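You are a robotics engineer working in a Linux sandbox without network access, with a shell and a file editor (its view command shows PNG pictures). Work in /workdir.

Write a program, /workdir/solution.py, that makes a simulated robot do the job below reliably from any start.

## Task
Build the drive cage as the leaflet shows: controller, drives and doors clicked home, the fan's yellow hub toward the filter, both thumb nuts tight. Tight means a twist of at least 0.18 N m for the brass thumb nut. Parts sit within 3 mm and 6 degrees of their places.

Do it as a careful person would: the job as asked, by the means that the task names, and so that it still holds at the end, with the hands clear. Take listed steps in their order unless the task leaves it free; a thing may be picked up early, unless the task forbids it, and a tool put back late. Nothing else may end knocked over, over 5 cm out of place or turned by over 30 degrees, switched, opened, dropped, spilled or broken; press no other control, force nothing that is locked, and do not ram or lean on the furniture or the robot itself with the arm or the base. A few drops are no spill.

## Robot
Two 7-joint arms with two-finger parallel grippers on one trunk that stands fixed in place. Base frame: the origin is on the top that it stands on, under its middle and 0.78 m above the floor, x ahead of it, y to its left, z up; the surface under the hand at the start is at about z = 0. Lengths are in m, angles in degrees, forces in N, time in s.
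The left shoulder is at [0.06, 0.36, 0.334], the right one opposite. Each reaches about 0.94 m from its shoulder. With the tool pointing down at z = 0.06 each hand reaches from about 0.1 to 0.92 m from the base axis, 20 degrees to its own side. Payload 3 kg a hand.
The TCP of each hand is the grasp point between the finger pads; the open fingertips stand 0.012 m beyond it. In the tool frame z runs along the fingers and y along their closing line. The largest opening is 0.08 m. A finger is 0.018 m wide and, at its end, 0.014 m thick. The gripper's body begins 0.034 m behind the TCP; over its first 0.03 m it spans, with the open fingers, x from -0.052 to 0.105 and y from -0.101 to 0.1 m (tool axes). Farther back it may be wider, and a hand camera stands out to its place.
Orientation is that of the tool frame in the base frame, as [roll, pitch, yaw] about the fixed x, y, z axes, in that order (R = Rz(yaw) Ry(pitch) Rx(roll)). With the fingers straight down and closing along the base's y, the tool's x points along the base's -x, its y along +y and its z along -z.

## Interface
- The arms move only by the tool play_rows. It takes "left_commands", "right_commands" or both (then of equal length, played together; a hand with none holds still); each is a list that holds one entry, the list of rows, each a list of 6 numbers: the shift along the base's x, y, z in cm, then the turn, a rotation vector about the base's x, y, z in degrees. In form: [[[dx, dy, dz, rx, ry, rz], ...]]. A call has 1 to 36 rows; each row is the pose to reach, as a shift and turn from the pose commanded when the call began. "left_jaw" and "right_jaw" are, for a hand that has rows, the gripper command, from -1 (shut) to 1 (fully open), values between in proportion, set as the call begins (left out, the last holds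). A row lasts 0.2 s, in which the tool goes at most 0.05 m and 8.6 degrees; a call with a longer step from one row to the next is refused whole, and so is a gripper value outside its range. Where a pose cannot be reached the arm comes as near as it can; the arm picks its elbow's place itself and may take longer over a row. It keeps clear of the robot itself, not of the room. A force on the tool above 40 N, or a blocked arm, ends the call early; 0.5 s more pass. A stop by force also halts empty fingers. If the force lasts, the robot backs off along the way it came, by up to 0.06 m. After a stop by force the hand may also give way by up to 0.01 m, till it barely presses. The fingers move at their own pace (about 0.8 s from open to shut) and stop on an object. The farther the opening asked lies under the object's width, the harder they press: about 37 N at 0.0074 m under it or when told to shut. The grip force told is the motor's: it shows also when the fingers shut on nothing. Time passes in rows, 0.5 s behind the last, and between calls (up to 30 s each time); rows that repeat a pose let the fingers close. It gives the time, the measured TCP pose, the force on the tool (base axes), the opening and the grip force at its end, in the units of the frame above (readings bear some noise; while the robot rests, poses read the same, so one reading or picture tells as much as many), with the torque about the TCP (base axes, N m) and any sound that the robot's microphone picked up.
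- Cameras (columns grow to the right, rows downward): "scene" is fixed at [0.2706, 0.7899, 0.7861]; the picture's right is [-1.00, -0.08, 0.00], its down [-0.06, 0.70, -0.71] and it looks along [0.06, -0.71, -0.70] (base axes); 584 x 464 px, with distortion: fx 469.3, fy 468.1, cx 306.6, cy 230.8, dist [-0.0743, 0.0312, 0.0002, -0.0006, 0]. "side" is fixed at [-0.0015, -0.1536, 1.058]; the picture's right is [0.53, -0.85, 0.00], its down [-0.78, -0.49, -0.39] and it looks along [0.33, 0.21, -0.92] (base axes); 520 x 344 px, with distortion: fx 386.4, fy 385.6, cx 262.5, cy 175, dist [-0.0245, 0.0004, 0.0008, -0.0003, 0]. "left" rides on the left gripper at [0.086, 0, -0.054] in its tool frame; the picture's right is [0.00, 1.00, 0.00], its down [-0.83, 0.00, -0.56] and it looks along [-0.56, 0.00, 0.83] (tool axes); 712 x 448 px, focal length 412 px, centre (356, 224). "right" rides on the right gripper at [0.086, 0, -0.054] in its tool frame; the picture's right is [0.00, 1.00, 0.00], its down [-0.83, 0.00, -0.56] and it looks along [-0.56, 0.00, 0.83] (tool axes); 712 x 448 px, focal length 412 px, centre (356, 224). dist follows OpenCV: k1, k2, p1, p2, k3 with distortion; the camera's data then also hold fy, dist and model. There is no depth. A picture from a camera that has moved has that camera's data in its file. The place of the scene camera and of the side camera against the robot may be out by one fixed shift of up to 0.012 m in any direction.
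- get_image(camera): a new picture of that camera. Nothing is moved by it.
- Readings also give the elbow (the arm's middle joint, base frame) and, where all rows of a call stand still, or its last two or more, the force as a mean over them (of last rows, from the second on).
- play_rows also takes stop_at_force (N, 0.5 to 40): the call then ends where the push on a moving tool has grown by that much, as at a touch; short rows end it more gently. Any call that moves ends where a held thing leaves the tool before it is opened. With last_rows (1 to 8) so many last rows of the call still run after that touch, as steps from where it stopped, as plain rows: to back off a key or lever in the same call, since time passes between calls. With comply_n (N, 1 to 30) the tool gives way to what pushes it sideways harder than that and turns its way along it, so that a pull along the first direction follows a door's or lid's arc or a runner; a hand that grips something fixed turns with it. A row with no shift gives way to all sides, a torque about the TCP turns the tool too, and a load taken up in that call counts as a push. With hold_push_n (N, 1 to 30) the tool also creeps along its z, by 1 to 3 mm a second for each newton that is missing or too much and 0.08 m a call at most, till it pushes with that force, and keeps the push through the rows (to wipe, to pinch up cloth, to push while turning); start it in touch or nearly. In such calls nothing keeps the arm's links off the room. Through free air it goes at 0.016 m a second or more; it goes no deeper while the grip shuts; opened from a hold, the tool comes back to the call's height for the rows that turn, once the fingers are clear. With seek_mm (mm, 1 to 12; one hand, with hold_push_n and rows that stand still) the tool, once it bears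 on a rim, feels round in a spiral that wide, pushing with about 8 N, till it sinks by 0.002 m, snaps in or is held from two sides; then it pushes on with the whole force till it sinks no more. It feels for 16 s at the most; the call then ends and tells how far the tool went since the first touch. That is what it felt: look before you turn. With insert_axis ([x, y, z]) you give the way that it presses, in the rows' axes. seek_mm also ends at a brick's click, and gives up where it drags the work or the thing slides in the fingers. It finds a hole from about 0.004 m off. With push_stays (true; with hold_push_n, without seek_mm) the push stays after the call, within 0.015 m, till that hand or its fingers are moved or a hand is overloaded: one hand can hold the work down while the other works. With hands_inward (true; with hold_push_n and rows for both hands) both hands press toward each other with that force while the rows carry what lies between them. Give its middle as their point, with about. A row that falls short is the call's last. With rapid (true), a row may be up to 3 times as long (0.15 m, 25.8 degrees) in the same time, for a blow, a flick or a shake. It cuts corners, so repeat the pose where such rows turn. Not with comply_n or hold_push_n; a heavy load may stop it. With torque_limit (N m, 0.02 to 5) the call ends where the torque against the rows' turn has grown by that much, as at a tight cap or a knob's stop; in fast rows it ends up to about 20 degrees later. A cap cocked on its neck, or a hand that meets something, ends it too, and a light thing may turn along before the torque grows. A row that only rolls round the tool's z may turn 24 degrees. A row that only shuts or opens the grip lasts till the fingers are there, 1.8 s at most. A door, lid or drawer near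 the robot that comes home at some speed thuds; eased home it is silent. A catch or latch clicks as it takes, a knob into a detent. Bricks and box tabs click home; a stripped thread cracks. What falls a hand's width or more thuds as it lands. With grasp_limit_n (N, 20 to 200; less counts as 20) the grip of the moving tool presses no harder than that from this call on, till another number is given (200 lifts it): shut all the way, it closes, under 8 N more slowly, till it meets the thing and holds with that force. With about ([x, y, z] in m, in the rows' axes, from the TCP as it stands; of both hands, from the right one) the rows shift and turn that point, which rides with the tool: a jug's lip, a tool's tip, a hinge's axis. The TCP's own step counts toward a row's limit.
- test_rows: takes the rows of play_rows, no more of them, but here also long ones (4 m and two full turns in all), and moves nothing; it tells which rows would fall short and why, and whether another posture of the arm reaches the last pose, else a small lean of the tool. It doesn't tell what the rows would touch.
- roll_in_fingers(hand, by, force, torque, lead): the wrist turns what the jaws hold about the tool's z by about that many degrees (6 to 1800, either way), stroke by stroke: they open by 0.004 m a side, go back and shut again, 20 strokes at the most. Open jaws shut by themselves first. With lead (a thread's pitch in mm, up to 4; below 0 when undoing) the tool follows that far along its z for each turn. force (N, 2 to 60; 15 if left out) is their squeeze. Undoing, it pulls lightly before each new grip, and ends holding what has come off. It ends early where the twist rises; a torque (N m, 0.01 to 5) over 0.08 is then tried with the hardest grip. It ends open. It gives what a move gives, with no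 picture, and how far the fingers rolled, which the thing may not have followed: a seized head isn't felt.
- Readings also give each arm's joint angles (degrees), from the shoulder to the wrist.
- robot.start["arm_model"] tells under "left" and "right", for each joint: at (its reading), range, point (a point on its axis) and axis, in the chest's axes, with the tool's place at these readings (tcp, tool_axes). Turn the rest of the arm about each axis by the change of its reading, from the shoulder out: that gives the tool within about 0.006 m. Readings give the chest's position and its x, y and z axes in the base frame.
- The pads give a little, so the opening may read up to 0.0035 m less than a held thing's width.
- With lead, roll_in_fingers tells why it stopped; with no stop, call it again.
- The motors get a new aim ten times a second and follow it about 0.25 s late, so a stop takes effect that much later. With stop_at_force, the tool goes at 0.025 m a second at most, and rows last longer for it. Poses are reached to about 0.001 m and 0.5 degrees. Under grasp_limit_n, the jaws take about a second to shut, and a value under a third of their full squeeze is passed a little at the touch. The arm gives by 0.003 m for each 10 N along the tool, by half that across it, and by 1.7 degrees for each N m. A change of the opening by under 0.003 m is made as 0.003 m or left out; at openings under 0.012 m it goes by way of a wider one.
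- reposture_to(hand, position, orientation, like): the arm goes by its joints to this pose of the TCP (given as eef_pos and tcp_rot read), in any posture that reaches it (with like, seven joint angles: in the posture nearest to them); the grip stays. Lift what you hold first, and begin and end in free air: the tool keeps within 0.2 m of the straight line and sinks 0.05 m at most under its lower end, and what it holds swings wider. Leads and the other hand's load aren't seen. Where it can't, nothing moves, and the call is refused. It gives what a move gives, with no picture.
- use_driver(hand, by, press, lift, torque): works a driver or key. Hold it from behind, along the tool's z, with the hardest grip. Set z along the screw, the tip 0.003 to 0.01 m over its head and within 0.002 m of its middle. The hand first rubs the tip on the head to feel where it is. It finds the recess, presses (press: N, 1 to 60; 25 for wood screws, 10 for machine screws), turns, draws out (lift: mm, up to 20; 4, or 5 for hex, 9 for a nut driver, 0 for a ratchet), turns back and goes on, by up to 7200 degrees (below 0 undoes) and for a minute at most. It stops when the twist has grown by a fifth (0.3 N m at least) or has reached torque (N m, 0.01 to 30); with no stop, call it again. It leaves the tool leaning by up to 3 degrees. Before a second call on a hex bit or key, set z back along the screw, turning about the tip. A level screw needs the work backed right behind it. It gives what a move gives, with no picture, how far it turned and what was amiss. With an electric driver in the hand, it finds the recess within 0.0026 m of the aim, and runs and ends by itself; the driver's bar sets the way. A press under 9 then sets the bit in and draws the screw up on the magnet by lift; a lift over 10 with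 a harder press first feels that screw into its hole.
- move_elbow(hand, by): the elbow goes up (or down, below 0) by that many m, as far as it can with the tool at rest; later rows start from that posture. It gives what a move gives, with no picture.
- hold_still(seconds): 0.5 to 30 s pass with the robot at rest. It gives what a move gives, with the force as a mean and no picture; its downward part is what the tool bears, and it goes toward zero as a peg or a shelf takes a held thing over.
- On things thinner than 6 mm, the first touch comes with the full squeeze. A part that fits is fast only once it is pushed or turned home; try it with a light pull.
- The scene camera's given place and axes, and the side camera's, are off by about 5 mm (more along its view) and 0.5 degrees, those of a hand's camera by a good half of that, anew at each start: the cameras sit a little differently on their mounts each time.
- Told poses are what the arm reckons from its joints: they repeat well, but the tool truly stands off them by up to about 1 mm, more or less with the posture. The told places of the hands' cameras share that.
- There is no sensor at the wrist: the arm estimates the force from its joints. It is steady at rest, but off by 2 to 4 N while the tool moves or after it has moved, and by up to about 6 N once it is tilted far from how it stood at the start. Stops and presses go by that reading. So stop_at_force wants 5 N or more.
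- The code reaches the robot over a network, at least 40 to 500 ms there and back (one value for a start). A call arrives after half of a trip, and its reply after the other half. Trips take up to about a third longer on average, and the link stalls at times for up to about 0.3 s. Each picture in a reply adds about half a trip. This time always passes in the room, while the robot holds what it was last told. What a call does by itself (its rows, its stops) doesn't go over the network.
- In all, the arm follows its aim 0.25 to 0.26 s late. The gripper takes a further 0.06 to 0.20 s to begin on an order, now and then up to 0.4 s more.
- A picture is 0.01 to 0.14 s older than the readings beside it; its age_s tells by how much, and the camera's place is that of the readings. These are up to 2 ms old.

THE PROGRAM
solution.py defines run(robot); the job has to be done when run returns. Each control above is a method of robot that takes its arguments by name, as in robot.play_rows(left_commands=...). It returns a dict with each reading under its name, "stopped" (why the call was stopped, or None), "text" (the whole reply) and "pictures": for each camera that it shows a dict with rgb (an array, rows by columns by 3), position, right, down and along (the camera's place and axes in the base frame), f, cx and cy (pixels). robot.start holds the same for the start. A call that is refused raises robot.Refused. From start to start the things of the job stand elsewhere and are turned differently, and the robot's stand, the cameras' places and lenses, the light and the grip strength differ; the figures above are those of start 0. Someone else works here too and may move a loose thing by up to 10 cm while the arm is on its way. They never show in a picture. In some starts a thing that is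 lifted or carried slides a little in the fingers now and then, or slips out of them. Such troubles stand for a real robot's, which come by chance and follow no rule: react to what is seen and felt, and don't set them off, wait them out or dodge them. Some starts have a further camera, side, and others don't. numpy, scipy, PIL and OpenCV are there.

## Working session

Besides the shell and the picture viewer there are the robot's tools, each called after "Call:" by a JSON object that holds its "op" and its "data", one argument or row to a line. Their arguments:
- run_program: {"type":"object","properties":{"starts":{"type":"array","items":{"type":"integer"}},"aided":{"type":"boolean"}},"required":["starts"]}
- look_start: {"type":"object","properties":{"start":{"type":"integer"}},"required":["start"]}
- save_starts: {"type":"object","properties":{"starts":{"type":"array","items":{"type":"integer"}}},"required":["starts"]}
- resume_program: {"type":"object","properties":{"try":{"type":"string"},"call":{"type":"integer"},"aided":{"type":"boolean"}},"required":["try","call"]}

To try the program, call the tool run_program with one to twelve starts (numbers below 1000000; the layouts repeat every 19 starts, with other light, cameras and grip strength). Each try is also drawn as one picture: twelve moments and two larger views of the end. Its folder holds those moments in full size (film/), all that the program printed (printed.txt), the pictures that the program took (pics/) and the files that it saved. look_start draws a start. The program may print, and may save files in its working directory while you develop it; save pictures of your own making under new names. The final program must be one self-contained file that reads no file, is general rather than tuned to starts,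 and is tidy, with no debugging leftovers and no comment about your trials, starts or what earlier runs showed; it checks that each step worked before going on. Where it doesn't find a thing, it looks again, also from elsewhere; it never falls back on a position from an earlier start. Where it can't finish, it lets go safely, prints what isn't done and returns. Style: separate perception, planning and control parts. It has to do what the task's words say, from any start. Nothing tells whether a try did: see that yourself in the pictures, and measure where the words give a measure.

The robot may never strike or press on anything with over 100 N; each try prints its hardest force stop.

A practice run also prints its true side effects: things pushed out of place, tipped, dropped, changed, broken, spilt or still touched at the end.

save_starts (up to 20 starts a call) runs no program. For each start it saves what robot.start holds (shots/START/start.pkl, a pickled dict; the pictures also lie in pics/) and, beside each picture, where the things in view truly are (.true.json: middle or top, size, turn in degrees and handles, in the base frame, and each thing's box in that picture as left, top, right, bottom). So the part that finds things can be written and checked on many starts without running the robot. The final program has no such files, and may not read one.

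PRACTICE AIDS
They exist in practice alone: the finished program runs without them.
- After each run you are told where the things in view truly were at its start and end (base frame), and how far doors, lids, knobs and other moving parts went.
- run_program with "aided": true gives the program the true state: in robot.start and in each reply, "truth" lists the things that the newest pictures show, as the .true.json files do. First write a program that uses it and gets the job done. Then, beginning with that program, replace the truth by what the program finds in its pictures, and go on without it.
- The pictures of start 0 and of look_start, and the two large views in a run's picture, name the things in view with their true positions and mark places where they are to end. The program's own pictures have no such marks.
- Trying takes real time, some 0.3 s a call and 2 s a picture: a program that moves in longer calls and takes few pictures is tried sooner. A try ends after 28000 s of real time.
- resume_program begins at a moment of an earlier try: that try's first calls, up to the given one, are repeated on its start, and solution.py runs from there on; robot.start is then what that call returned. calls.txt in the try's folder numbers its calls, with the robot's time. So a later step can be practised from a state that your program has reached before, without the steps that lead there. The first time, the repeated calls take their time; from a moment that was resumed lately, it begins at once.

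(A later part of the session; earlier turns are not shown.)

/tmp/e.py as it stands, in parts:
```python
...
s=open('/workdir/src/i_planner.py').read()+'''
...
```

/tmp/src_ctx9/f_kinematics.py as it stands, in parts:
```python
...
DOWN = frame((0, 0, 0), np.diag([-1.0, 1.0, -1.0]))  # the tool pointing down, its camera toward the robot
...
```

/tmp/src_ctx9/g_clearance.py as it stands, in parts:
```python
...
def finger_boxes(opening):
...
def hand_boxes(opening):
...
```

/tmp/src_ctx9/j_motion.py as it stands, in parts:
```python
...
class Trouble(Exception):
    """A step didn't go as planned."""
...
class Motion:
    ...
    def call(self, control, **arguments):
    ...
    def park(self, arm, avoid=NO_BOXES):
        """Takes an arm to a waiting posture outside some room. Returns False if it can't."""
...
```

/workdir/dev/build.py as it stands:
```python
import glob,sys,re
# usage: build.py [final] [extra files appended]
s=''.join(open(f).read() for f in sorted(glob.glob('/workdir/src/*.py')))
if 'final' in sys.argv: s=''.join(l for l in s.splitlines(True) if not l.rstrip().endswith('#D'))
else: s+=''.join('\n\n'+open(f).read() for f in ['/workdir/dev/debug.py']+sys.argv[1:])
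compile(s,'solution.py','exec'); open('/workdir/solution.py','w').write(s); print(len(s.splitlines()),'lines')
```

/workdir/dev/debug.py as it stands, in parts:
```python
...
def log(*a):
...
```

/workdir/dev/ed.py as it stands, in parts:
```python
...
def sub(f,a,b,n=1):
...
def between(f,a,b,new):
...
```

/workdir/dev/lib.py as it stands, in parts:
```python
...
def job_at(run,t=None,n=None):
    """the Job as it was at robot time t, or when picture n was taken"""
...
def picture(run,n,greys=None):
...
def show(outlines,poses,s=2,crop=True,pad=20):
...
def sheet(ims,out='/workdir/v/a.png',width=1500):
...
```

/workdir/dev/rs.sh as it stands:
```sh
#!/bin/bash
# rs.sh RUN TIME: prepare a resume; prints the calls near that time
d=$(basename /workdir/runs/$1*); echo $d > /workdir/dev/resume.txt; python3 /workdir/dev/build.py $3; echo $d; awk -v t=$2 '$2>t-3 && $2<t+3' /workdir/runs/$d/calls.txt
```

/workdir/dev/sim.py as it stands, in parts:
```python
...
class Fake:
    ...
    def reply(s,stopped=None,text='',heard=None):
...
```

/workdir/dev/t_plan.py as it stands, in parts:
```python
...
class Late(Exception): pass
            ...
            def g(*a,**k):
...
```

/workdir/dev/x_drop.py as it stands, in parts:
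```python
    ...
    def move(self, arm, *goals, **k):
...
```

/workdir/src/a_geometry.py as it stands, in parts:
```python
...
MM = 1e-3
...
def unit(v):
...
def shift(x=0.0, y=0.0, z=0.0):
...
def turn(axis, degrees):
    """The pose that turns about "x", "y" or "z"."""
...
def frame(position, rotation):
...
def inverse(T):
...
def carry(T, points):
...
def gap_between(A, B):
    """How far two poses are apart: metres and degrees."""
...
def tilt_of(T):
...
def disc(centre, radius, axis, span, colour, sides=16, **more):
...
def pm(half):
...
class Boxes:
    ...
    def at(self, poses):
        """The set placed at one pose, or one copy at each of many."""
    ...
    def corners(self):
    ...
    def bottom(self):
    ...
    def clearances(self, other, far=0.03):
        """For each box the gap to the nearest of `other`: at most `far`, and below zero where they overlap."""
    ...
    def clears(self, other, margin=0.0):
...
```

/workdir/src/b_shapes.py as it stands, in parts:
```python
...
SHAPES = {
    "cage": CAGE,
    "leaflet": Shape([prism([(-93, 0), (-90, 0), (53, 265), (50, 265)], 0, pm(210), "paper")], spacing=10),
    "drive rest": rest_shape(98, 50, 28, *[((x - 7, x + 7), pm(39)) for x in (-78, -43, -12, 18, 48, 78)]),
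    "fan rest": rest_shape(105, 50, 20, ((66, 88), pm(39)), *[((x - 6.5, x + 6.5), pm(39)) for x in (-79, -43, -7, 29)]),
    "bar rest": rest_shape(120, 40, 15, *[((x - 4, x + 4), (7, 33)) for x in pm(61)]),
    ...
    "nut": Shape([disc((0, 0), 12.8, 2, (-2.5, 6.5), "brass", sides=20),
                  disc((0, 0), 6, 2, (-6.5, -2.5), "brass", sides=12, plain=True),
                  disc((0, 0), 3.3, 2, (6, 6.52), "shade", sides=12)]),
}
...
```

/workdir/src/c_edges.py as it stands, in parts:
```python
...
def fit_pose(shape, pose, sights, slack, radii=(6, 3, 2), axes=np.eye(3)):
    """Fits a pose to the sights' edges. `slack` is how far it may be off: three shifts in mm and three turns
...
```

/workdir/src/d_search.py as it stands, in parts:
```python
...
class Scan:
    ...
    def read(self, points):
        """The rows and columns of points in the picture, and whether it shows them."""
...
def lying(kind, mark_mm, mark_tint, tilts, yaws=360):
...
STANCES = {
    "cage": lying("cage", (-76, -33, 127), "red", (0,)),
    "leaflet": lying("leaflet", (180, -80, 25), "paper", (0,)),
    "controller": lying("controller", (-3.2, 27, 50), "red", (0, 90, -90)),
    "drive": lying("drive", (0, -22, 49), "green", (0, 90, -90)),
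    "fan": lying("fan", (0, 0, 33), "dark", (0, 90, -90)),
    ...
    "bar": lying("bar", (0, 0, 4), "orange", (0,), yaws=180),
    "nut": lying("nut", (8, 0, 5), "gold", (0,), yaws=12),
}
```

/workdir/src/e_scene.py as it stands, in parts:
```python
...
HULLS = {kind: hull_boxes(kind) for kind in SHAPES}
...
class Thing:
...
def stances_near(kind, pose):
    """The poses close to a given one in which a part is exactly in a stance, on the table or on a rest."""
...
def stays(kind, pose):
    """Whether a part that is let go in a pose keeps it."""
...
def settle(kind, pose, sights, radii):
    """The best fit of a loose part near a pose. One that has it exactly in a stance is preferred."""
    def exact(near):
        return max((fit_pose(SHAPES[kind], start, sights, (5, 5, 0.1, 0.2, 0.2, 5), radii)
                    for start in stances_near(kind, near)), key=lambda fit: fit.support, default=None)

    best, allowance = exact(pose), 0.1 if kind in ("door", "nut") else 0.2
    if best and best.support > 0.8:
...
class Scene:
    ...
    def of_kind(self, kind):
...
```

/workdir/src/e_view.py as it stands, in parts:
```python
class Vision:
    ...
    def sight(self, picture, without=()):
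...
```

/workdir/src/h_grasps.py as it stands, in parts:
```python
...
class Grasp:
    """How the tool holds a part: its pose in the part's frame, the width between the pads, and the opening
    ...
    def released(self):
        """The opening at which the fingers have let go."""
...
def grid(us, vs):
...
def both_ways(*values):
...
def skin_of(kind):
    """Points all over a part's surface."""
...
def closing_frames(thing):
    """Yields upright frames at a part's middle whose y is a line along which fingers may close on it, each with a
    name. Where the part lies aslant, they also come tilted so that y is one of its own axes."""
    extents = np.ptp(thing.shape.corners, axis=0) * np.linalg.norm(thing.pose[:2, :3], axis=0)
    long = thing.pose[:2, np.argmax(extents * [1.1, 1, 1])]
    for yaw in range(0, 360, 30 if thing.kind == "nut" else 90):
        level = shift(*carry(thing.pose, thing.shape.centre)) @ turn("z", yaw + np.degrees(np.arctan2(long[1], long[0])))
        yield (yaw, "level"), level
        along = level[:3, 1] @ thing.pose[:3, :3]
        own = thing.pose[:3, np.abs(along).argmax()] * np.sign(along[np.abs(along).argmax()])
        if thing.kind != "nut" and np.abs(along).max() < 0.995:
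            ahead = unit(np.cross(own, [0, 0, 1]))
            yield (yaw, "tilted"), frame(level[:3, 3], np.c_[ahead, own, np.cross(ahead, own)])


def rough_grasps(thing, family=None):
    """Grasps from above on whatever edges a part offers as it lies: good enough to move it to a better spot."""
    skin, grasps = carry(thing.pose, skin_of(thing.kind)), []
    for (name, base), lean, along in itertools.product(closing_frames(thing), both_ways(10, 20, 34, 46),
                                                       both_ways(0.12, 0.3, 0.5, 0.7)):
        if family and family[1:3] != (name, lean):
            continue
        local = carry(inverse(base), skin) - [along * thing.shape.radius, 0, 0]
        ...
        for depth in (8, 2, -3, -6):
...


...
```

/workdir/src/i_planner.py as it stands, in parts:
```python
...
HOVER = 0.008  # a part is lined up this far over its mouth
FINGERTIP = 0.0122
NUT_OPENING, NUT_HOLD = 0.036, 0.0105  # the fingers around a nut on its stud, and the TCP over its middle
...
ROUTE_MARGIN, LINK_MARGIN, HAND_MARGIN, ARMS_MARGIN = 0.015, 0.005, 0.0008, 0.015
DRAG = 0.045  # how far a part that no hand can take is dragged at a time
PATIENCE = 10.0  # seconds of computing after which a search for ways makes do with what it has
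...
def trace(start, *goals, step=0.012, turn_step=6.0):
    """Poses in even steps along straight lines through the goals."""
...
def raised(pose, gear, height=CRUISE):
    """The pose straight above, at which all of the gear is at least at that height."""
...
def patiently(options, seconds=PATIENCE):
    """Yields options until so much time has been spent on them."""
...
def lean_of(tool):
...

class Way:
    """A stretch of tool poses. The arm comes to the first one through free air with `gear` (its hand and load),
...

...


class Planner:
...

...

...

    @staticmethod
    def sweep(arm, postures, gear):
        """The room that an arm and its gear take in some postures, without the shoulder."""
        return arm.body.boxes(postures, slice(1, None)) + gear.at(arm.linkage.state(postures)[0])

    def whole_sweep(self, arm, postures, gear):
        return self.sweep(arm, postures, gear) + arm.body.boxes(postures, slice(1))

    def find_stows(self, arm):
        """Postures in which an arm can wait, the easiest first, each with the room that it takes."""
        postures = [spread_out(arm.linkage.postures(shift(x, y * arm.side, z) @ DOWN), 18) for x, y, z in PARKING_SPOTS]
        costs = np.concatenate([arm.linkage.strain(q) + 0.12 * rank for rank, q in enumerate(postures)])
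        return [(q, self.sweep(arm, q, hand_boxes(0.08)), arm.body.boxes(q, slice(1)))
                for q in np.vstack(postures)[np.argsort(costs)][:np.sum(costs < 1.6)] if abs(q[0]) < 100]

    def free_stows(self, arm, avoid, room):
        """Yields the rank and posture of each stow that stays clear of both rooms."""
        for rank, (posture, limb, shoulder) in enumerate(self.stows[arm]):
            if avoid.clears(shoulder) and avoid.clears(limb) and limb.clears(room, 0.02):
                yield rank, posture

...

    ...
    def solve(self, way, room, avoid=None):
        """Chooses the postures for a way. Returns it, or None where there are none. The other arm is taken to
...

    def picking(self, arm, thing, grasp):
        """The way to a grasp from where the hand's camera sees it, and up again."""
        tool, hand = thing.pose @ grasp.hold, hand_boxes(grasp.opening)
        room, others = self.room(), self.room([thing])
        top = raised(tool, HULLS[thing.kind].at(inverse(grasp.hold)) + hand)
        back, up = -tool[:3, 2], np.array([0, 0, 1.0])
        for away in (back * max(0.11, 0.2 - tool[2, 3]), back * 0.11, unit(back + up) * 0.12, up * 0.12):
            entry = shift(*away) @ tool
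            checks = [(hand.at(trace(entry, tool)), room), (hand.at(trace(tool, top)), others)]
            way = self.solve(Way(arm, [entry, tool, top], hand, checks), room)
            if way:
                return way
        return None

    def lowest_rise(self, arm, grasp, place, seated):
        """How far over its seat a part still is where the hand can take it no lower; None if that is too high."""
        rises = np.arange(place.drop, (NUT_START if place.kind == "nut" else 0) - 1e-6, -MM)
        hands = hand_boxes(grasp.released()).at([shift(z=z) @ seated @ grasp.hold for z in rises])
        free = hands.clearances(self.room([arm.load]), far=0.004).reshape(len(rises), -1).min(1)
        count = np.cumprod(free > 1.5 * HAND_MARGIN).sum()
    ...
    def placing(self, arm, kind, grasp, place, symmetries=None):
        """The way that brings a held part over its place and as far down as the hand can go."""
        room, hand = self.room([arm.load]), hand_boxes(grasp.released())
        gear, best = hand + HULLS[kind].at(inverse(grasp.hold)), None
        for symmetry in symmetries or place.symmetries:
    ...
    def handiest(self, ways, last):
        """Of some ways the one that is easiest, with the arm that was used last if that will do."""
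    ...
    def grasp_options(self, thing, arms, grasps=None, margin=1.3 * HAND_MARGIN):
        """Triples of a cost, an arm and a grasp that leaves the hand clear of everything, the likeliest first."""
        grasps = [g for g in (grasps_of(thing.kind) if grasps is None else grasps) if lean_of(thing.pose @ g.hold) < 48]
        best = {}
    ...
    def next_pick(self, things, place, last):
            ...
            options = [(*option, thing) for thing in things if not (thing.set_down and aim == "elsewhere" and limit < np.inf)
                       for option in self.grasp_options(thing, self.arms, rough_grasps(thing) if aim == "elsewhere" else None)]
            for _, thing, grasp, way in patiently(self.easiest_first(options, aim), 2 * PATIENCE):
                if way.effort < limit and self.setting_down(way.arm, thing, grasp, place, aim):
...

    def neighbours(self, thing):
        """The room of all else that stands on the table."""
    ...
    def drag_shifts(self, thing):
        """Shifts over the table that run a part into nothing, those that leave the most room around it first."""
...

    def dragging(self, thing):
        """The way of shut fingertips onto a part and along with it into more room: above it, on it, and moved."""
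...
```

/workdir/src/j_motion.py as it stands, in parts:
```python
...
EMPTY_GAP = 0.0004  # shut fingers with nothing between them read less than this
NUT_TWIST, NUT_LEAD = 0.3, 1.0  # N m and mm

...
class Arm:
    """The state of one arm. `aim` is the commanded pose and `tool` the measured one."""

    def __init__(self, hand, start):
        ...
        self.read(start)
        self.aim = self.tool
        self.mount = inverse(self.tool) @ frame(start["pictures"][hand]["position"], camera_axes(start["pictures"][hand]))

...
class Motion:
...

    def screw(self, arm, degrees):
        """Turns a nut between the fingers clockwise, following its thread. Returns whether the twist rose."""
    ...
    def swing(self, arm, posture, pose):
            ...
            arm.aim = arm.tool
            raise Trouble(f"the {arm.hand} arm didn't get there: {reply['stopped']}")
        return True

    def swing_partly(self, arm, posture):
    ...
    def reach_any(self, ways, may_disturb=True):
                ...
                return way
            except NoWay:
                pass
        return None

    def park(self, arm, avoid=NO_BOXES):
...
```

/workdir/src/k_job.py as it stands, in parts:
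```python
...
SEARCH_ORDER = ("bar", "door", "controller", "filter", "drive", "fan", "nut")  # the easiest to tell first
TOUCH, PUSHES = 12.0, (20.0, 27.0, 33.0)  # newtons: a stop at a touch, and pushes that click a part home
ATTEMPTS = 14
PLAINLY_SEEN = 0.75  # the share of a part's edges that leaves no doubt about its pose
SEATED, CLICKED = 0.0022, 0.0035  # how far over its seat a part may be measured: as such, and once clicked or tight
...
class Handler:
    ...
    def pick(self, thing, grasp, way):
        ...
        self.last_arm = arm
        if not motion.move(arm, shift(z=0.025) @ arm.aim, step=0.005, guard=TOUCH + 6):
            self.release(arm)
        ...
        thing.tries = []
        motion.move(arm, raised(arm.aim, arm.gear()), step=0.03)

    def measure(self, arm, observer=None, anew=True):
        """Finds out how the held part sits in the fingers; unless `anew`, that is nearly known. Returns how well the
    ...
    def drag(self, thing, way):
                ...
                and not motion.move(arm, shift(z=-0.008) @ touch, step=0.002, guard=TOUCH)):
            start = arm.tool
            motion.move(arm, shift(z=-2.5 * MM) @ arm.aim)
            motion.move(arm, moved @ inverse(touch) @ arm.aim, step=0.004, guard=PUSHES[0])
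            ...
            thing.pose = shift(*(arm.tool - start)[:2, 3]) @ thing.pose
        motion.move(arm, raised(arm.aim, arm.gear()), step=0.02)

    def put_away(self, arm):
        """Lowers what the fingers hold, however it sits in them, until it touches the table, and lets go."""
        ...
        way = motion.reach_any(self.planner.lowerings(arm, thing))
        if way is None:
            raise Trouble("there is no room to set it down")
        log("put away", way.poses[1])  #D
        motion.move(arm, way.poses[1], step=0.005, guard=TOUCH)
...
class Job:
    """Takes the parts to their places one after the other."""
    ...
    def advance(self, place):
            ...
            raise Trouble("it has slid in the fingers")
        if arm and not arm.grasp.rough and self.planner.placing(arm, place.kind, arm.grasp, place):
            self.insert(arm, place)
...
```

```bash
cd /workdir && sed -n 46,194p src/c_edges.py; grep -h "would meet the robot's body" runs/039_start47/log.txt | cut -c1-420 | head -2
cat > /tmp/t3.py <<'E'
exec(open('/workdir/dev/lib.py').read())
ims=[]
for run,sets in (('039_start47',[(271,),(272,),(271,272),(273,),(274,),(273,274),(275,),(276,),(275,276)]),):
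  for ns in sets:
    j=job_at(run,n=ns[-1]); ps=[picture(run,n) for n in ns]
    tr=min([t for t in ps[-1].truth if t['name']=='brass thumb nut'],key=lambda t:t['centre'][2]); c=np.array(tr['centre'])
    loose=[t for t in j.scene.of_kind('nut') if t.place is None]
    S=[j.vision.sight(p,loose) for p in ps]; out=[]
    for T in (shift(c[0],c[1],0.0065),shift(c[0],c[1],0.0065)@turn('y',180)):
        f=fit_pose(SHAPES['nut'],T,S,(5,5,0.1,0.2,0.2,5),(8,4,3,2)); out.append('%.2f/%d'%(f.support,f.count))
        if len(ns)==1 and ns[0]>=272: ims.append(show(f.outlines,[f.pose],s=3))
    print(ns,tr['tilt'],np.round(c*1e3,1),out)
sheet(ims)
E
OMP_NUM_THREADS=1 python3 /tmp/t3.py
```

```text
class Sight:
    """A picture with its camera's pose, the way up and the other bodies (shape, pose), all in one frame."""

    def __init__(self, picture, camera, others=(), up=(0.0, 0.0, 1.0)):
        self.picture, self.camera, self.others, self.up = picture, camera, list(others), np.array(up)

    def render(self, bodies, pixels):
        """Distance, body, solid and expected colour at each pixel; what hits no body shows the table."""
        rays = self.picture.rays(pixels) @ self.camera[:3, :3].T
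        depth, body, solid = np.full(len(rays), np.inf), np.full(len(rays), -1), np.full(len(rays), -1)
        colour = np.full((len(rays), 3), TABLE_GREY)
        for index, (shape, pose) in enumerate(bodies):
            origin, local = carry(inverse(pose), self.camera[:3, 3]), rays @ pose[:3, :3]
            to_centre = shape.centre - origin
            near = np.flatnonzero(to_centre @ to_centre - np.maximum(local @ to_centre, 0) ** 2 <= shape.radius ** 2)
            if not len(near):
                continue
            distance, which, normal = shape.cast(origin, local[near])
            hit = distance < depth[near]
            upward = normal[hit] @ (self.up @ pose[:3, :3])
            palette = np.array([COLOURS[s.colour] for s in shape.solids], float)
            colour[near[hit]] = palette[which[hit]] * (0.5 + 0.5 * np.clip(upward, -0.2, 1))[:, None]
            depth[near[hit]], body[near[hit]], solid[near[hit]] = distance[hit], index, which[hit]
        return depth, body, solid, colour


class Outline:
    """The edges of a shape that should show in a sight, each with the step in colour to look for."""

    LEAST_STEP = 26.0

    def __init__(self, shape, pose, sight):
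        self.sight = sight
        picture, to_camera = sight.picture, inverse(sight.camera) @ pose
        eye = inverse(to_camera)[:3, 3]
        view = unit(shape.points - eye)
        facing_a, facing_b = (np.sum(side * view, 1) < 0 for side in (shape.side_a, shape.side_b))
        outward = unit(np.cross(shape.tangents, view))
        outward *= np.sign(np.sum(outward * (shape.side_a + shape.side_b), 1))[:, None]
        rounding = shape.bevels[:, None] * (outward - shape.side_a - shape.side_b)
        contour = facing_a != facing_b
        points = shape.points + np.where(contour[:, None], rounding, 0)
        local = carry(to_camera, points)
        ids = np.flatnonzero((contour | (facing_a & facing_b & (shape.bevels < 0.4 * MM))) & (local[:, 2] > 0.02)
                             & (np.abs(np.sum(view * shape.tangents, 1)) < 0.97)
                             & picture.shows(picture.project(local), 4))
        sharp = carry(to_camera, shape.points[ids])
        pixels = picture.project(sharp)
        along = unit(picture.project(sharp + 1e-4 * shape.tangents[ids] @ to_camera[:3, :3].T) - pixels)
        across = along[:, ::-1] * [1, -1]
        depth, body, solid, colour = (
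            a.reshape((4, len(ids)) + a.shape[1:]) for a in sight.render(
                [(shape, pose)] + sight.others, np.vstack([pixels + k * across for k in (-1.6, -0.05, 0.05, 1.6)])))
        distance = np.linalg.norm(sharp, axis=1)
        own = (body == 0) & (solid == shape.owners[ids]) & (np.abs(depth - distance) < 2 * MM)
        hidden = ((body != 0) & (depth < distance - 2 * MM)).any(0)
        step = colour[3] - colour[0]
        strength = np.linalg.norm(step, axis=1)
        keep = (own[1] | own[2]) & ~hidden & (strength > self.LEAST_STEP) & (
            np.sum((colour[2] - colour[1]) * step, 1) > 0.5 * strength ** 2)
        self.ids, self.points, self.across = ids[keep], points[ids[keep]], across[keep]
        self.direction, self.strength = unit(step[keep]).astype(np.float32), strength[keep]
        self.colours = np.array([s.colour for s in shape.solids])[shape.owners[self.ids]]
        edges = shape.owners[self.ids] * 10000 + shape.faces[self.ids] @ [100, 1]
        _, edge, counts = np.unique(edges, return_inverse=True, return_counts=True)
        self.share = 1 / np.maximum(1, counts[edge] / 4)  # points of one edge share its errors
        self.found = self.weight = None

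    def pixels(self, pose):
        return self.sight.picture.project(carry(inverse(self.sight.camera) @ pose, self.points))

    def search(self, pose, radius):
        """Finds each edge point in the picture, within `radius` pixels across the edge."""
        pixels = self.pixels(pose)
        self.found, self.weight = pixels, np.zeros(len(pixels))
        if not len(pixels):
            return
        offsets = np.arange(-radius - 1.5, radius + 1.51, 0.5)
        line = pixels[:, None] + offsets[:, None] * self.across[:, None]
        profile = 0
        for k in (-1.5, 0, 1.5):
            at = (line + k * self.across[:, None, ::-1] * [1, -1]).astype(np.float32)
            profile = profile + cv2.remap(self.sight.picture.rgb, at[..., 0], at[..., 1], cv2.INTER_CUBIC,
                                          borderMode=cv2.BORDER_REPLICATE) / 3
        level = np.einsum("nsc,nc->ns", profile, self.direction)
        slope = level[:, 4:] - level[:, :-4]
        left, middle, right = slope[:, :-2], slope[:, 1:-1], slope[:, 2:]
        places = offsets[3:-3]
        merit = np.minimum(middle / self.strength[:, None], 0.6) * np.exp(-0.5 * (places / radius) ** 2)
        merit[(middle < left) | (middle <= right) | (middle < 7)] = 0
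        rows, best = np.arange(len(pixels)), merit.argmax(1)
        a, b, c = left[rows, best], middle[rows, best], right[rows, best]
        offset = places[best] + 0.25 * np.clip((c - a) / np.maximum(2 * b - a - c, 1e-6), -1, 1)
        self.found = pixels + offset[:, None] * self.across
        self.weight = np.where(merit[rows, best] > 0, np.clip(b / 30, 0, 1) ** 2, 0)

    def misses(self, pose):
        return np.sum((self.found - self.pixels(pose)) * self.across, 1)

    def equations(self, pose, scale):
        """Misses in pixels, their robust weights, the points, and how a shift of a point changes its miss."""
        world, camera = carry(pose, self.points), self.sight.camera
        local = carry(inverse(camera), world)
        depth = np.maximum(local[:, 2:], 1e-3)
        pull = np.c_[self.across, -np.sum(self.across * local[:, :2], 1) / depth[:, 0]] * self.sight.picture.focal / depth
        miss = self.misses(pose)
        weight = self.weight * self.share / (1 + (miss / scale) ** 2) ** 2 / max(0.5, scale / 2) ** 2
        return miss, weight, world, pull @ camera[:3, :3].T

    def matched(self, pose, within=1.2):
        return (self.weight > 0) & (np.abs(self.misses(pose)) < within)


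class Fit:
    """A fitted pose, the number of edge points that the pictures bear out, and their share: each colour counts."""

    def __init__(self, pose, outlines):
        self.pose, self.outlines = pose, outlines
        matched = np.concatenate([o.matched(pose) for o in outlines])
        colours = np.concatenate([o.colours for o in outlines])
        weights = np.minimum(1, np.concatenate([o.strength for o in outlines]) / 80) ** 2
        totals = np.array([(weights * (colours == c)).sum() for c in np.unique(colours)])
        shares = np.array([(weights * matched * (colours == c)).sum() for c in np.unique(colours)]) / totals
        self.count = int(matched.sum())
        self.support = float(np.average(shares, weights=np.sqrt(totals))) if len(totals) else 0.0


def fit_pose(shape, pose, sights, slack, radii=(6, 3, 2), axes=np.eye(3)):
    """Fits a pose to the sights' edges. `slack` is how far it may be off: three shifts in mm and three turns
    in degrees, along `axes`."""
    prior, both = pose, np.kron(np.eye(2), axes)
    stiffness = both @ np.diag(1 / np.r_[np.array(slack[:3]) * MM, np.radians(slack[3:])] ** 2) @ both.T
    outlines = []
    for radius in radii:
        outlines = [Outline(shape, pose, sight) for sight in sights]
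        for outline in outlines:
            outline.search(pose, radius)
        for scale in (radius, radius / 2, radius / 2, radius / 2.5):
            information = stiffness.copy()
            drive = stiffness @ np.r_[prior[:3, 3] - pose[:3, 3], rotation_vector(prior[:3, :3] @ pose[:3, :3].T)]
            for outline in outlines:
                miss, weight, world, pull = outline.equations(pose, scale)
                rows = np.c_[pull, np.cross(world - pose[:3, 3], pull)]
                information += rows.T @ (rows * weight[:, None])
                drive += rows.T @ (miss * weight)
            step = np.linalg.solve(information, drive)
            pose = frame(pose[:3, 3] + step[:3], twist(step)[:3, :3] @ pose[:3, :3])
    return Fit(pose, outlines)

[2426 1232]    ! play_rows  {'right hand out of reach, approached as far as the arm can': "row 5 (row 5: the arm would meet the robot's body; short by 0.012 m and 0.0 degrees)"} [0.2 0.1 1.3] [ 4.4 -1.8 -0.9]
(271,) 0 [ 464. -175.    7.] ['0.92/71', '0.85/53']
(272,) 0 [ 464. -175.    7.] ['0.84/65', '0.31/20']
(271, 272) 0 [ 464. -175.    7.] ['0.86/132', '0.55/73']
(273,) 180 [ 489. -224.    7.] ['0.79/70', '1.00/66']
(274,) 180 [ 489. -224.    7.] ['0.83/72', '0.97/64']
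(273, 274) 180 [ 489. -224.    7.] ['0.79/125', '0.99/131']
(275,) 180 [ 489. -224.    7.] ['0.77/66', '0.97/63']
(276,) 180 [ 489. -224.    7.] ['0.58/46', '0.93/63']
(275, 276) 180 [ 489. -224.    7.] ['0.59/101', '0.94/125']
```

View /workdir/v/a.png

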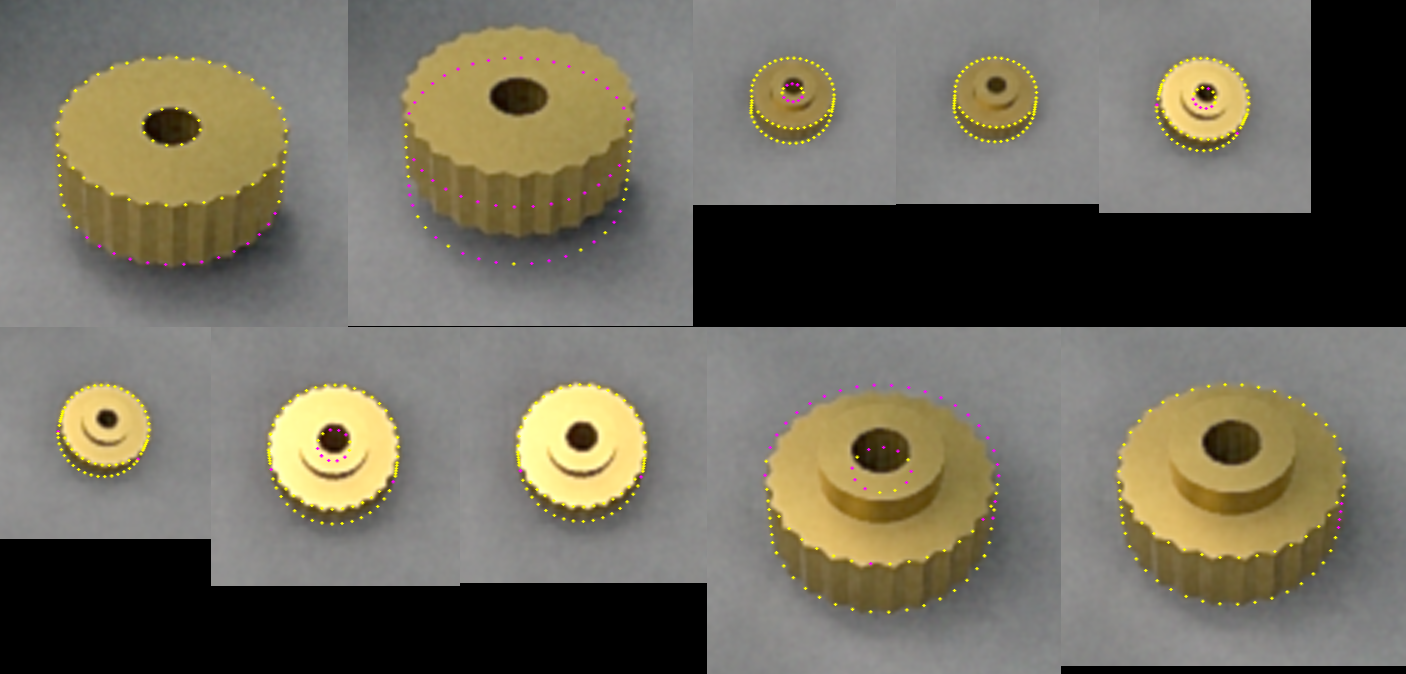

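```bash
cd /workdir && cp -r src /tmp/src_before_ctx12 && cat dev/ed.py && python3 - <<'E'
exec(open('dev/ed.py').read())
sub('b_','''                  disc((0, 0), 6, 2, (-6.5, -2.5), "brass", sides=12, plain=True),
                  disc((0, 0), 3.3, 2, (6, 6.52), "shade", sides=12)]),''','''                  disc((0, 0), 6, 2, (-6.5, -2.5), "brass", sides=12, plain=True)]
                 + [disc((0, 0), 3.3, 2, (6 * s, 6.52 * s), "shade", sides=12) for s in (-1, 1)]),''')
sub('d_search','''"gold", (0,), yaws=12),''','''"gold", (0,), yaws=12) + lying("nut", (8, 0, -1), "gold", (180,), yaws=12),''')
sub('e_scene','''    def exact(near):
        return max((fit_pose(SHAPES[kind], start, sights, (5, 5, 0.1, 0.2, 0.2, 5), radii)
                    for start in stances_near(kind, near)), key=lambda fit: fit.support, default=None)
''','''    def exact(near):
        starts = [*stances_near(kind, near), *(stances_near(kind, near @ turn("y", 180)) if kind == "nut" else ())]
        return max((fit_pose(SHAPES[kind], start, sights, (5, 5, 0.1, 0.2, 0.2, 5), radii) for start in starts),
                   key=lambda fit: fit.support, default=None)
''')
sub('h_','''    for yaw in range(0, 360, 30 if thing.kind == "nut" else 90):''','''    for yaw in range(0, 360, 90):''')
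sub('h_','''        if thing.kind != "nut" and np.abs(along).max() < 0.995:''','''        if np.abs(along).max() < 0.995:''')
sub('h_','''def rough_grasps(thing, family=None):
    """Grasps from above on whatever edges a part offers as it lies: good enough to move it to a better spot."""
''','''def rim_grasps(nut):
    """Grasps across a nut's level diameters that lean about them, to get it out of a corner or to turn it over."""
    middle, (x, y, z), grasps = shift(*carry(nut.pose, (0, 0, 2 * MM))), nut.pose[:3, 2], []
    yaws = np.arange(0, 360, 30) if abs(z) > 0.98 else np.degrees(np.arctan2(y, x)) + np.array([0, 180])
    for (index, yaw), lean, aside, depth in itertools.product(enumerate(yaws), (*both_ways(14, 26), 38, 50),
                                                              (0, 3, 6), (3, 6, 8.5, 10)):
        tool = middle @ turn("z", yaw) @ turn("y", lean) @ DOWN @ shift(np.sign(lean) * aside * MM, 0, -depth * MM)
        grasps.append(Grasp(inverse(nut.pose) @ tool, 0.0256, 0.04, 1 + np.hypot(aside, depth) / 20, (index, lean), 0.0))
    return grasps


def rough_grasps(thing, family=None):
    """Grasps from above on whatever edges a part offers as it lies: good enough to move it to a better spot."""
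    if thing.kind == "nut":
        return rim_grasps(thing)
''')
sub('i_','''DRAG = 0.045''','''MOST_LEAN = 52  # degrees from straight down
DRAG = 0.045''')
sub('i_','''if lean_of(thing.pose @ g.hold) < 48]''','''if lean_of(thing.pose @ g.hold) < MOST_LEAN]''')
between('i_','''    def picking(self, arm, thing, grasp):''','''    def lowest_rise(''','''    def picking(self, arm, thing, grasp):
        """The way to a grasp from where the hand's camera sees it, and up again. Close to its own base an arm
        can only rise outward."""
        tool, hand = thing.pose @ grasp.hold, hand_boxes(grasp.opening)
        room, others, gear = self.room(), self.room([thing]), HULLS[thing.kind].at(inverse(grasp.hold)) + hand
        back, up, outward = -tool[:3, 2], np.array([0, 0, 1.0]), (tool[:3, 3] - arm.linkage.shoulder)[:2]
        lifted, top = shift(z=LIFT) @ tool, raised(tool, gear)
        options = [(away, top, hand) for away in (back * max(0.11, 0.2 - tool[2, 3]), back * 0.11,
                                                  unit(back + up) * 0.12, up * 0.12)]
        if np.linalg.norm(outward) < 0.28:
            options += [(back * far, shift(*unit(outward) * 0.13) @ top, gear) for far in (0.11, 0.07)]
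        for away, end, rising in options:
            entry = shift(*away) @ tool
            checks = [(hand.at(trace(entry, tool, lifted)), room), (rising.at(trace(lifted, end)), others)]
            if way := self.solve(Way(arm, [entry, tool, lifted, end], hand, checks), room):
                return way
        return None

''')
sub('i_','''            checks = [(hand.at(trace(entry, tool, lifted)), room), (rising.at(trace(lifted, end)), others)]''','''            checks = [(hand.at(trace(entry, tool)), room), (hand.at(lifted) + rising.at(trace(lifted, end)), others)]''')
sub('i_','''FINGERTIP = 0.0122''','''LIFT = 0.025  # a part that is picked up is raised this far with care
FINGERTIP = 0.0122''')
sub('i_','''        room, hand = self.room([arm.load]), hand_boxes(grasp.released())
        gear, best''','''        if grasp.rough or kind == "nut" and lean_of(grasp.hold) > 9:
            return None
        room, hand = self.room([arm.load]), hand_boxes(grasp.released())
        gear, best''')
sub('i_','''                       for option in self.grasp_options(thing, self.arms, rough_grasps(thing) if aim == "elsewhere" else None)]''',
'''                       for option in self.grasp_options(
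                           thing, self.arms, rough_grasps(thing) if aim == "elsewhere" or thing.kind == "nut" else None)]''')
between('i_','''    @staticmethod
    def stances_for(''','''    def neighbours(''','''    @staticmethod
    def stances_for(thing, grasp, aim):
        """The poses at the table's origin in which a grasp can set a part down for an aim, the most upright first.
        A nut is turned about the fingers' line as far as it will go, and then tips onto its rim or its hub."""
        tilt, fall = tilt_of(thing.pose), 15 * MM if aim == "elsewhere" and thing.kind not in ("door", "nut") else 2 * MM
        if thing.kind == "nut" and grasp.rough:
            limit = {"ready": 62, "upright": min(105, tilt - 30), "elsewhere": 181}[aim]
            poses = [resting("nut", turn("y", lean) @ DOWN @ inverse(grasp.hold)) for lean in range(-50, 51, 2)]
            poses = sorted((pose for pose in poses if tilt_of(pose) < limit and (aim != "elsewhere" or stays("nut", pose))),
                           key=tilt_of)
        else:
            limit = {"ready": 45 if thing.kind == "door" else 95, "upright": tilt - 10, "elsewhere": tilt + 10}[aim]
            poses = [s.pose for s in sorted(STANCES[thing.kind], key=lambda s: s.tilt) if s.steady and s.tilt < limit]
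            poses += [resting(thing.kind, thing.pose)] * (aim == "elsewhere" and tilt > 20)
        hand = hand_boxes(grasp.released())
        return list(itertools.islice((pose for pose in poses if lean_of(pose @ grasp.hold) < MOST_LEAN
                                      and hand.at(pose @ grasp.hold).bottom() > -fall), 1 if thing.kind == "nut" else None))

''')
sub('i_','''class Way:''','''def resting(kind, pose):
    """The pose in which a part is turned the same way, and touches the table under the origin."""
    turned = frame((0, 0, 0), pose[:3, :3])
    return shift(z=-carry(turned, SHAPES[kind].corners)[:, 2].min()) @ turned


class Way:''')
sub('k_','''        if not motion.move(arm, shift(z=0.025) @ arm.aim, step=0.005, guard=TOUCH + 6):''','''        if not motion.move(arm, shift(z=LIFT) @ arm.aim, step=0.005, guard=TOUCH + 6):''')
sub('k_','''        motion.move(arm, raised(arm.aim, arm.gear()), step=0.03)

    def measure''','''        motion.move(arm, shift(*(way.poses[-1] - way.poses[1])[:2, 3]) @ raised(arm.aim, arm.gear()), step=0.03)

    def measure''')
sub('k_','''        if arm and not arm.grasp.rough and self.planner.placing(''','''        if arm and self.planner.placing(''')
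sub('k_','''        if way is None:
            return
        if not motion.move(arm, way.poses[0], guard''','''        if way is None or gap_between(arm.aim, way.poses[0])[1] > 15:
            return
        if not motion.move(arm, way.poses[0], guard''')
E
grep -n "def disc" -A8 src/a_geometry.py; grep -n "def around" -A12 src/a_geometry.py; grep -n "def prism" -A14 src/a_geometry.py; OMP_NUM_THREADS=1 python3 dev/t_plan.py 039_start39:1300:nut 039_start39:1416:nut
```

```text
import glob
def _find(f,a):
    if '/' in f: return f
    hits=[x for x in sorted(glob.glob('/workdir/src/*.py')) if a in open(x).read()]
    own=[x for x in hits if x.split('/')[-1].startswith(f)]
    assert own or len(hits)==1,(f,a,hits)
    return (own or hits)[0]
def sub(f,a,b,n=1):
    f=_find(f,a); s=open(f).read(); assert a in s,(f,a); open(f,'w').write(s.replace(a,b,n))
def between(f,a,b,new):
    f=_find(f,a); s=open(f).read(); i=s.index(a); j=s.index(b,i+1) if b else len(s); open(f,'w').write(s[:i]+new+s[j:])
125:def disc(centre, radius, axis, span, colour, sides=16, **more):
126-    angles = np.arange(sides) * 2 * np.pi / sides
127-    reach = radius * 2 / (1 + np.cos(np.pi / sides))
128-    return prism(np.array(centre) + reach * np.c_[np.cos(angles), np.sin(angles)], axis, span, colour, **more)
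129-
130-
131-def pm(half):
132-    return -half, half
133-
208:    def around(cls, shape):
209-        """A box around each solid of a shape, but for those that lie within an earlier one."""
210-        spans = [np.c_[s.corners.min(0), s.corners.max(0)] / MM for s in shape.solids]
211-        return cls.spanning(*[span for index, span in enumerate(spans)
212-                              if not any(np.all((span - other) * [-1, 1] < 0.2) for other in spans[:index])])
213-
214-    def grown(self, margin_mm):
215-        return Boxes(self.centres, self.axes, self.halves, self.skins + margin_mm * MM)
216-
217-    def pick(self, which):
218-        return Boxes(self.centres[which], self.axes[which], self.halves[which], self.skins[which])
219-
220-    def at(self, poses):
120:def prism(outline, axis, span, colour, **more):
121-    """An outline in the two other axes, drawn out along axis 0, 1 or 2."""
122-    return Solid([np.insert(np.array(p, float), axis, w) for p in outline for w in span], colour, **more)
123-
124-
125-def disc(centre, radius, axis, span, colour, sides=16, **more):
126-    angles = np.arange(sides) * 2 * np.pi / sides
127-    reach = radius * 2 / (1 + np.cos(np.pi / sides))
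128-    return prism(np.array(centre) + reach * np.c_[np.cos(angles), np.sin(angles)], axis, span, colour, **more)
129-
130-
131-def pm(half):
132-    return -half, half
133-
134-
039_start39:1300:nut <134.1 -234.6 6.4|0.0 0.0 -4.0> opts 0 rough 26;
   -> right (2, 50) <134.5 -233.9 16.9|180.0 -50.0 -120.0> cost 0.7 5 s solve 24/106 picking 5/18 placing 1/1 effort_from 1/1 setting_down 1/1
039_start39:1416:nut <137.8 -219.1 6.5|0.0 0.1 26.5> opts 4 rough 40;
   -> right (0, 50) <138.5 -219.1 16.9|180.0 -50.0 180.0> cost 0.8 9 s solve 74/223 placing 5/5 picking 7/32 effort_from 1/1 setting_down 1/1
```

```bash
cd /workdir && python3 - <<'E'
exec(open('dev/ed.py').read())
between('i_','''    def dragging(self, thing):''',None,'''    @staticmethod
    def touches(thing):
        """Poses in which shut fingertips bear on top of a part, and their costs: upright near its middle is best."""
        skin, middle, points = carry(thing.pose, skin_of(thing.kind)), carry(thing.pose, thing.shape.centre), []
        for point in middle[:2] + np.array(grid(*[both_ways(0.012, 0.024, 0.036, 0.048, 0.07)] * 2)):
            around = [skin[np.linalg.norm(skin[:, :2] - point - offset, axis=1) < 0.004, 2].max(initial=-1.0)
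                      for offset in grid(*[pm(0.005)] * 2)]
            if min(around) > 0 and np.ptp(around) < 0.005:
                points.append([*point, np.mean(around)])
        tools = [turn("z", yaw) @ turn("y", lean) @ DOWN for yaw, lean in grid(range(0, 360, 15), (*both_ways(22), 45))]
        tips = [finger_boxes(0.0).at(tool).corners().reshape(-1, 3) for tool in tools]
        tools = [shift(*-tip[tip[:, 2] < tip[:, 2].min() + MM].mean(0)) @ tool for tool, tip in zip(tools, tips)]
        return (np.reshape([shift(*point) @ tool for point, tool in grid(points, tools)], (-1, 4, 4)),
                np.array([15 * np.linalg.norm(point - middle) + lean_of(tool) / 50 for point, tool in grid(points, tools)]))

    def dragging(self, thing):
        """The way of shut fingertips onto a part and along with it into more room: above it, on it, and moved."""
        hand, room, (touches, costs) = hand_boxes(0.0), self.room([thing]), self.touches(thing)
        for step in patiently([np.eye(4)] + self.drag_shifts(thing)[:8], 3 * PATIENCE):
            gaps = hand.at(step @ touches).clearances(room, far=0.005).reshape(len(touches), len(hand.centres)).min(1)
            if np.allclose(step, np.eye(4)):
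                touches, costs = touches[gaps > 2 * MM], (costs - 200 * gaps)[gaps > 2 * MM]
                continue
            for touch in touches[gaps > 2 * MM][np.argsort((costs - 200 * gaps)[gaps > 2 * MM])[:30]]:
                poses = [raised(touch, hand), touch, step @ touch, raised(step @ touch, hand)]
                if way := self.handiest([Way(arm, poses, hand, [(hand.at(trace(*poses)), room)]) for arm in self.arms], None):
                    return way
        return None
''')
sub('j_','''    def screw(self, arm, degrees):''','''    def wipe(self, arm, offset, push):
        """Slides the tool sideways over what it touches, pressing down on it, and lifts it off."""
        rows = [[*(100 * share * offset), 0, 0, 0, 0] for share in np.clip(np.linspace(-0.3, 1.1, 22), 0, 1)]
        self.call("play_rows", hold_push_n=push, insert_axis=[0, 0, -1], **{f"{arm.hand}_commands": [rows]})
        log(" wiped", arm.tool, arm.force)  #D
        self.call("play_rows", **{f"{arm.hand}_commands": [[[0, 0, 2, 0, 0, 0]] * 3]})
        arm.aim = arm.tool

    def screw(self, arm, degrees):''')
between('k_','''            start = arm.tool
            motion.move(arm, shift(z=-2.5 * MM)''','''        motion.move(arm, raised(arm.aim, arm.gear()), step=0.02)

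    def put_away''','''            motion.wipe(arm, (moved - touch)[:2, 3], DRAG_PUSH)
            thing.pose = moved @ inverse(touch) @ thing.pose
''')
sub('k_','''ATTEMPTS = 14''','''DRAG_PUSH = 9.0
ATTEMPTS = 14''')
# escape
sub('j_','''        self.aim = self.tool
        self.mount =''','''        self.aim = self.haven = self.tool
        self.mount =''')
sub('j_','''    """The state of one arm. `aim` is the commanded pose and `tool` the measured one."""''','''    """The state of one arm. `aim` is the commanded pose, `tool` the measured one, and `haven` the last one that a
    route led to."""''')
sub('j_','''            raise Trouble(f"the {arm.hand} arm didn't get there: {reply['stopped']}")
        return True''','''            raise Trouble(f"the {arm.hand} arm didn't get there: {reply['stopped']}")
        arm.haven = pose
        return True''')
sub('j_','''        except NoWay:
            self.park(arm)''','''        except NoWay:
            self.park(arm)
        if not self.planner.sweep(arm, arm.q, arm.gear()).clears(room, -5 * MM):
            self.move(arm, arm.haven, step=0.02, guard=TOUCH)''')
sub('k_','''TOUCH, PUSHES = 12.0, (20.0, 27.0, 33.0)  # newtons: a stop at a touch, and pushes that click a part home
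DRAG_PUSH = 9.0
''','''PUSHES, DRAG_PUSH = (20.0, 27.0, 33.0), 9.0  # newtons: pushes that click a part home, and one that drags it along
''')
sub('j_','''NUT_TWIST, NUT_LEAD =''','''TOUCH = 12.0  # newtons for a stop at a touch
NUT_TWIST, NUT_LEAD =''')
E
sed -n 220,277p src/a_geometry.py; OMP_NUM_THREADS=1 TO=90 python3 dev/t_plan.py 039_start42:700:controller
```

```text
    def at(self, poses):
        """The set placed at one pose, or one copy at each of many."""
        poses = np.reshape(poses, (-1, 4, 4))
        centres = np.einsum("nab,mb->nma", poses[:, :3, :3], self.centres) + poses[:, None, :3, 3]
        return Boxes(centres, poses[:, None, :3, :3] @ self.axes, np.tile(self.halves, (len(poses), 1)),
                     np.tile(self.skins, len(poses)))

    def corners(self):
        signs, outer = np.array(list(itertools.product((-1, 1), repeat=3))), self.halves + self.skins[:, None]
        return self.centres[:, None] + (signs * outer[:, None]) @ self.axes.transpose(0, 2, 1)

    def bounds(self):
        """The lowest and the highest x, y and z of each box."""
        reach = np.einsum("nab,nb->na", np.abs(self.axes), self.halves) + self.skins[:, None]
        return self.centres - reach, self.centres + reach

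    def bottom(self):
        return self.bounds()[0][:, 2].min()

    def nearest(self, points):
        """For each box the point of its core that is nearest to its own one of the points."""
        local = np.clip(np.einsum("na,nab->nb", points - self.centres, self.axes), -self.halves, self.halves)
        return self.centres + np.einsum("nab,nb->na", self.axes, local)

    def clearances(self, other, far=0.03):
        """For each box the gap to the nearest of `other`: at most `far`, and below zero where they overlap."""
        (low, high), (other_low, other_high) = self.bounds(), other.bounds()
        close = np.ones((len(self), len(other)), bool)
        for axis in range(3):
            close &= (low[:, axis, None] - far < other_high[:, axis]) & (high[:, axis, None] + far > other_low[:, axis])
        pairs, result = np.argwhere(close), np.full(len(self), far, float)
        for first in range(0, len(pairs), 5000):
            i, j = pairs[first:first + 5000].T
            np.minimum.at(result, i, self.pick(i).gaps_to(other.pick(j)))
        return result

    def gaps_to(self, other):
        """The gap between each box and its own one of the other set, by separating axes."""
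        own = self.centres
        for _ in range(3):
            across = other.nearest(own)
            own = self.nearest(across)
        a, b = self.axes.transpose(0, 2, 1), other.axes.transpose(0, 2, 1)
        normals = unit(np.concatenate([a, b, np.cross(a[:, :, None], b[:, None]).reshape(-1, 9, 3),
                                       (across - own)[:, None]], 1))
        gaps = (np.abs(normals @ (other.centres - self.centres)[..., None])
                - np.abs(normals @ self.axes) @ self.halves[..., None]
                - np.abs(normals @ other.axes) @ other.halves[..., None])[..., 0]
        return np.where(np.sum(normals ** 2, 2) > 0.5, gaps, -1).max(1) - self.skins - other.skins

    def clearance(self, other, far=0.03):
        return self.clearances(other, far).min(initial=far)

    def clears(self, other, margin=0.0):
        return self.clearance(other, far=max(margin, 0.0) + 1e-6) > margin


NO_BOXES = Boxes.spanning()
039_start42:700:controller <333.9 216.3 4.1|-94.4 89.7 48.4> opts 0 rough 0;
   -> DRAG right <309.9 228.3 20.3|-180.0 0.0 -135.0> -> <267.6 243.7 20.3|-180.0 0.0 -135.0> 3 s solve 1/2
```

```bash
cd /workdir && python3 - <<'E'
exec(open('dev/ed.py').read())
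between('i_','''    def dragging(self, thing):''',None,'''    def dragging(self, thing):
        """The way of shut fingertips onto a part and along with it into more room: above it, on it, and moved."""
        hand, room = hand_boxes(0.0), self.room([thing])

        def gaps(poses):
            return hand.at(poses).clearances(room, far=0.005).reshape(len(poses), len(hand)).min(1)

        touches, costs = self.touches(thing)
        touches = touches[np.argsort(costs)][gaps(touches[np.argsort(costs)]) > 3 * MM]
        for step in patiently(self.drag_shifts(thing)[:8], 3 * PATIENCE):
            for touch in touches[gaps(step @ touches) > 3 * MM][:30]:
                poses = [raised(touch, hand), touch, step @ touch, raised(step @ touch, hand)]
                if way := self.handiest([Way(arm, poses, hand, [(hand.at(trace(*poses)), room)]) for arm in self.arms], None):
                    return way
        return None
''')
sub('i_','''        touches = touches[np.argsort(costs)][gaps(touches[np.argsort(costs)]) > 3 * MM]
''','''        touches = touches[gaps(touches) > 3 * MM]
''')
sub('i_','''        touches, costs = self.touches(thing)
''','''        touches = self.touches(thing)
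''')
sub('i_','''        """Poses in which shut fingertips bear on top of a part, and their costs: upright near its middle is best."""''','''        """Poses in which shut fingertips bear on top of a part; upright ones near its middle first."""''')
between('i_','''        return (np.reshape([shift(*point) @ tool''','''    def dragging(''','''        touches = sorted((shift(*point) @ tool for point, tool in grid(points, tools)),
                         key=lambda touch: 15 * np.linalg.norm(touch[:2, 3] - middle[:2]) + lean_of(touch) / 50)
        return np.reshape(touches, (-1, 4, 4))

''')
E
OMP_NUM_THREADS=1 TO=90 python3 dev/t_plan.py 039_start42:700:controller
cat > dev/x_two.py <<'E'
_fill = Job.fill
def fill(self, place):
    _fill(self, place); log('RESULT ok', place.kind); raise SystemExit
Job.fill = fill
E
dev/rs.sh 039_start42 181 dev/x_two.py
```

```text
039_start42:700:controller <333.9 216.3 4.1|-94.4 89.7 48.4> opts 0 rough 0;
   -> DRAG right <309.9 228.3 20.3|-180.0 0.0 -135.0> -> <267.6 243.7 20.3|-180.0 0.0 -135.0> 3 s solve 1/2
3085 lines
039_start42
80 178.3 s reposture_to
81 178.4 s get_image
82 181.0 s reposture_to
83 181.1 s get_image
84 182.4 s play_rows
85 183.5 s play_rows
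```

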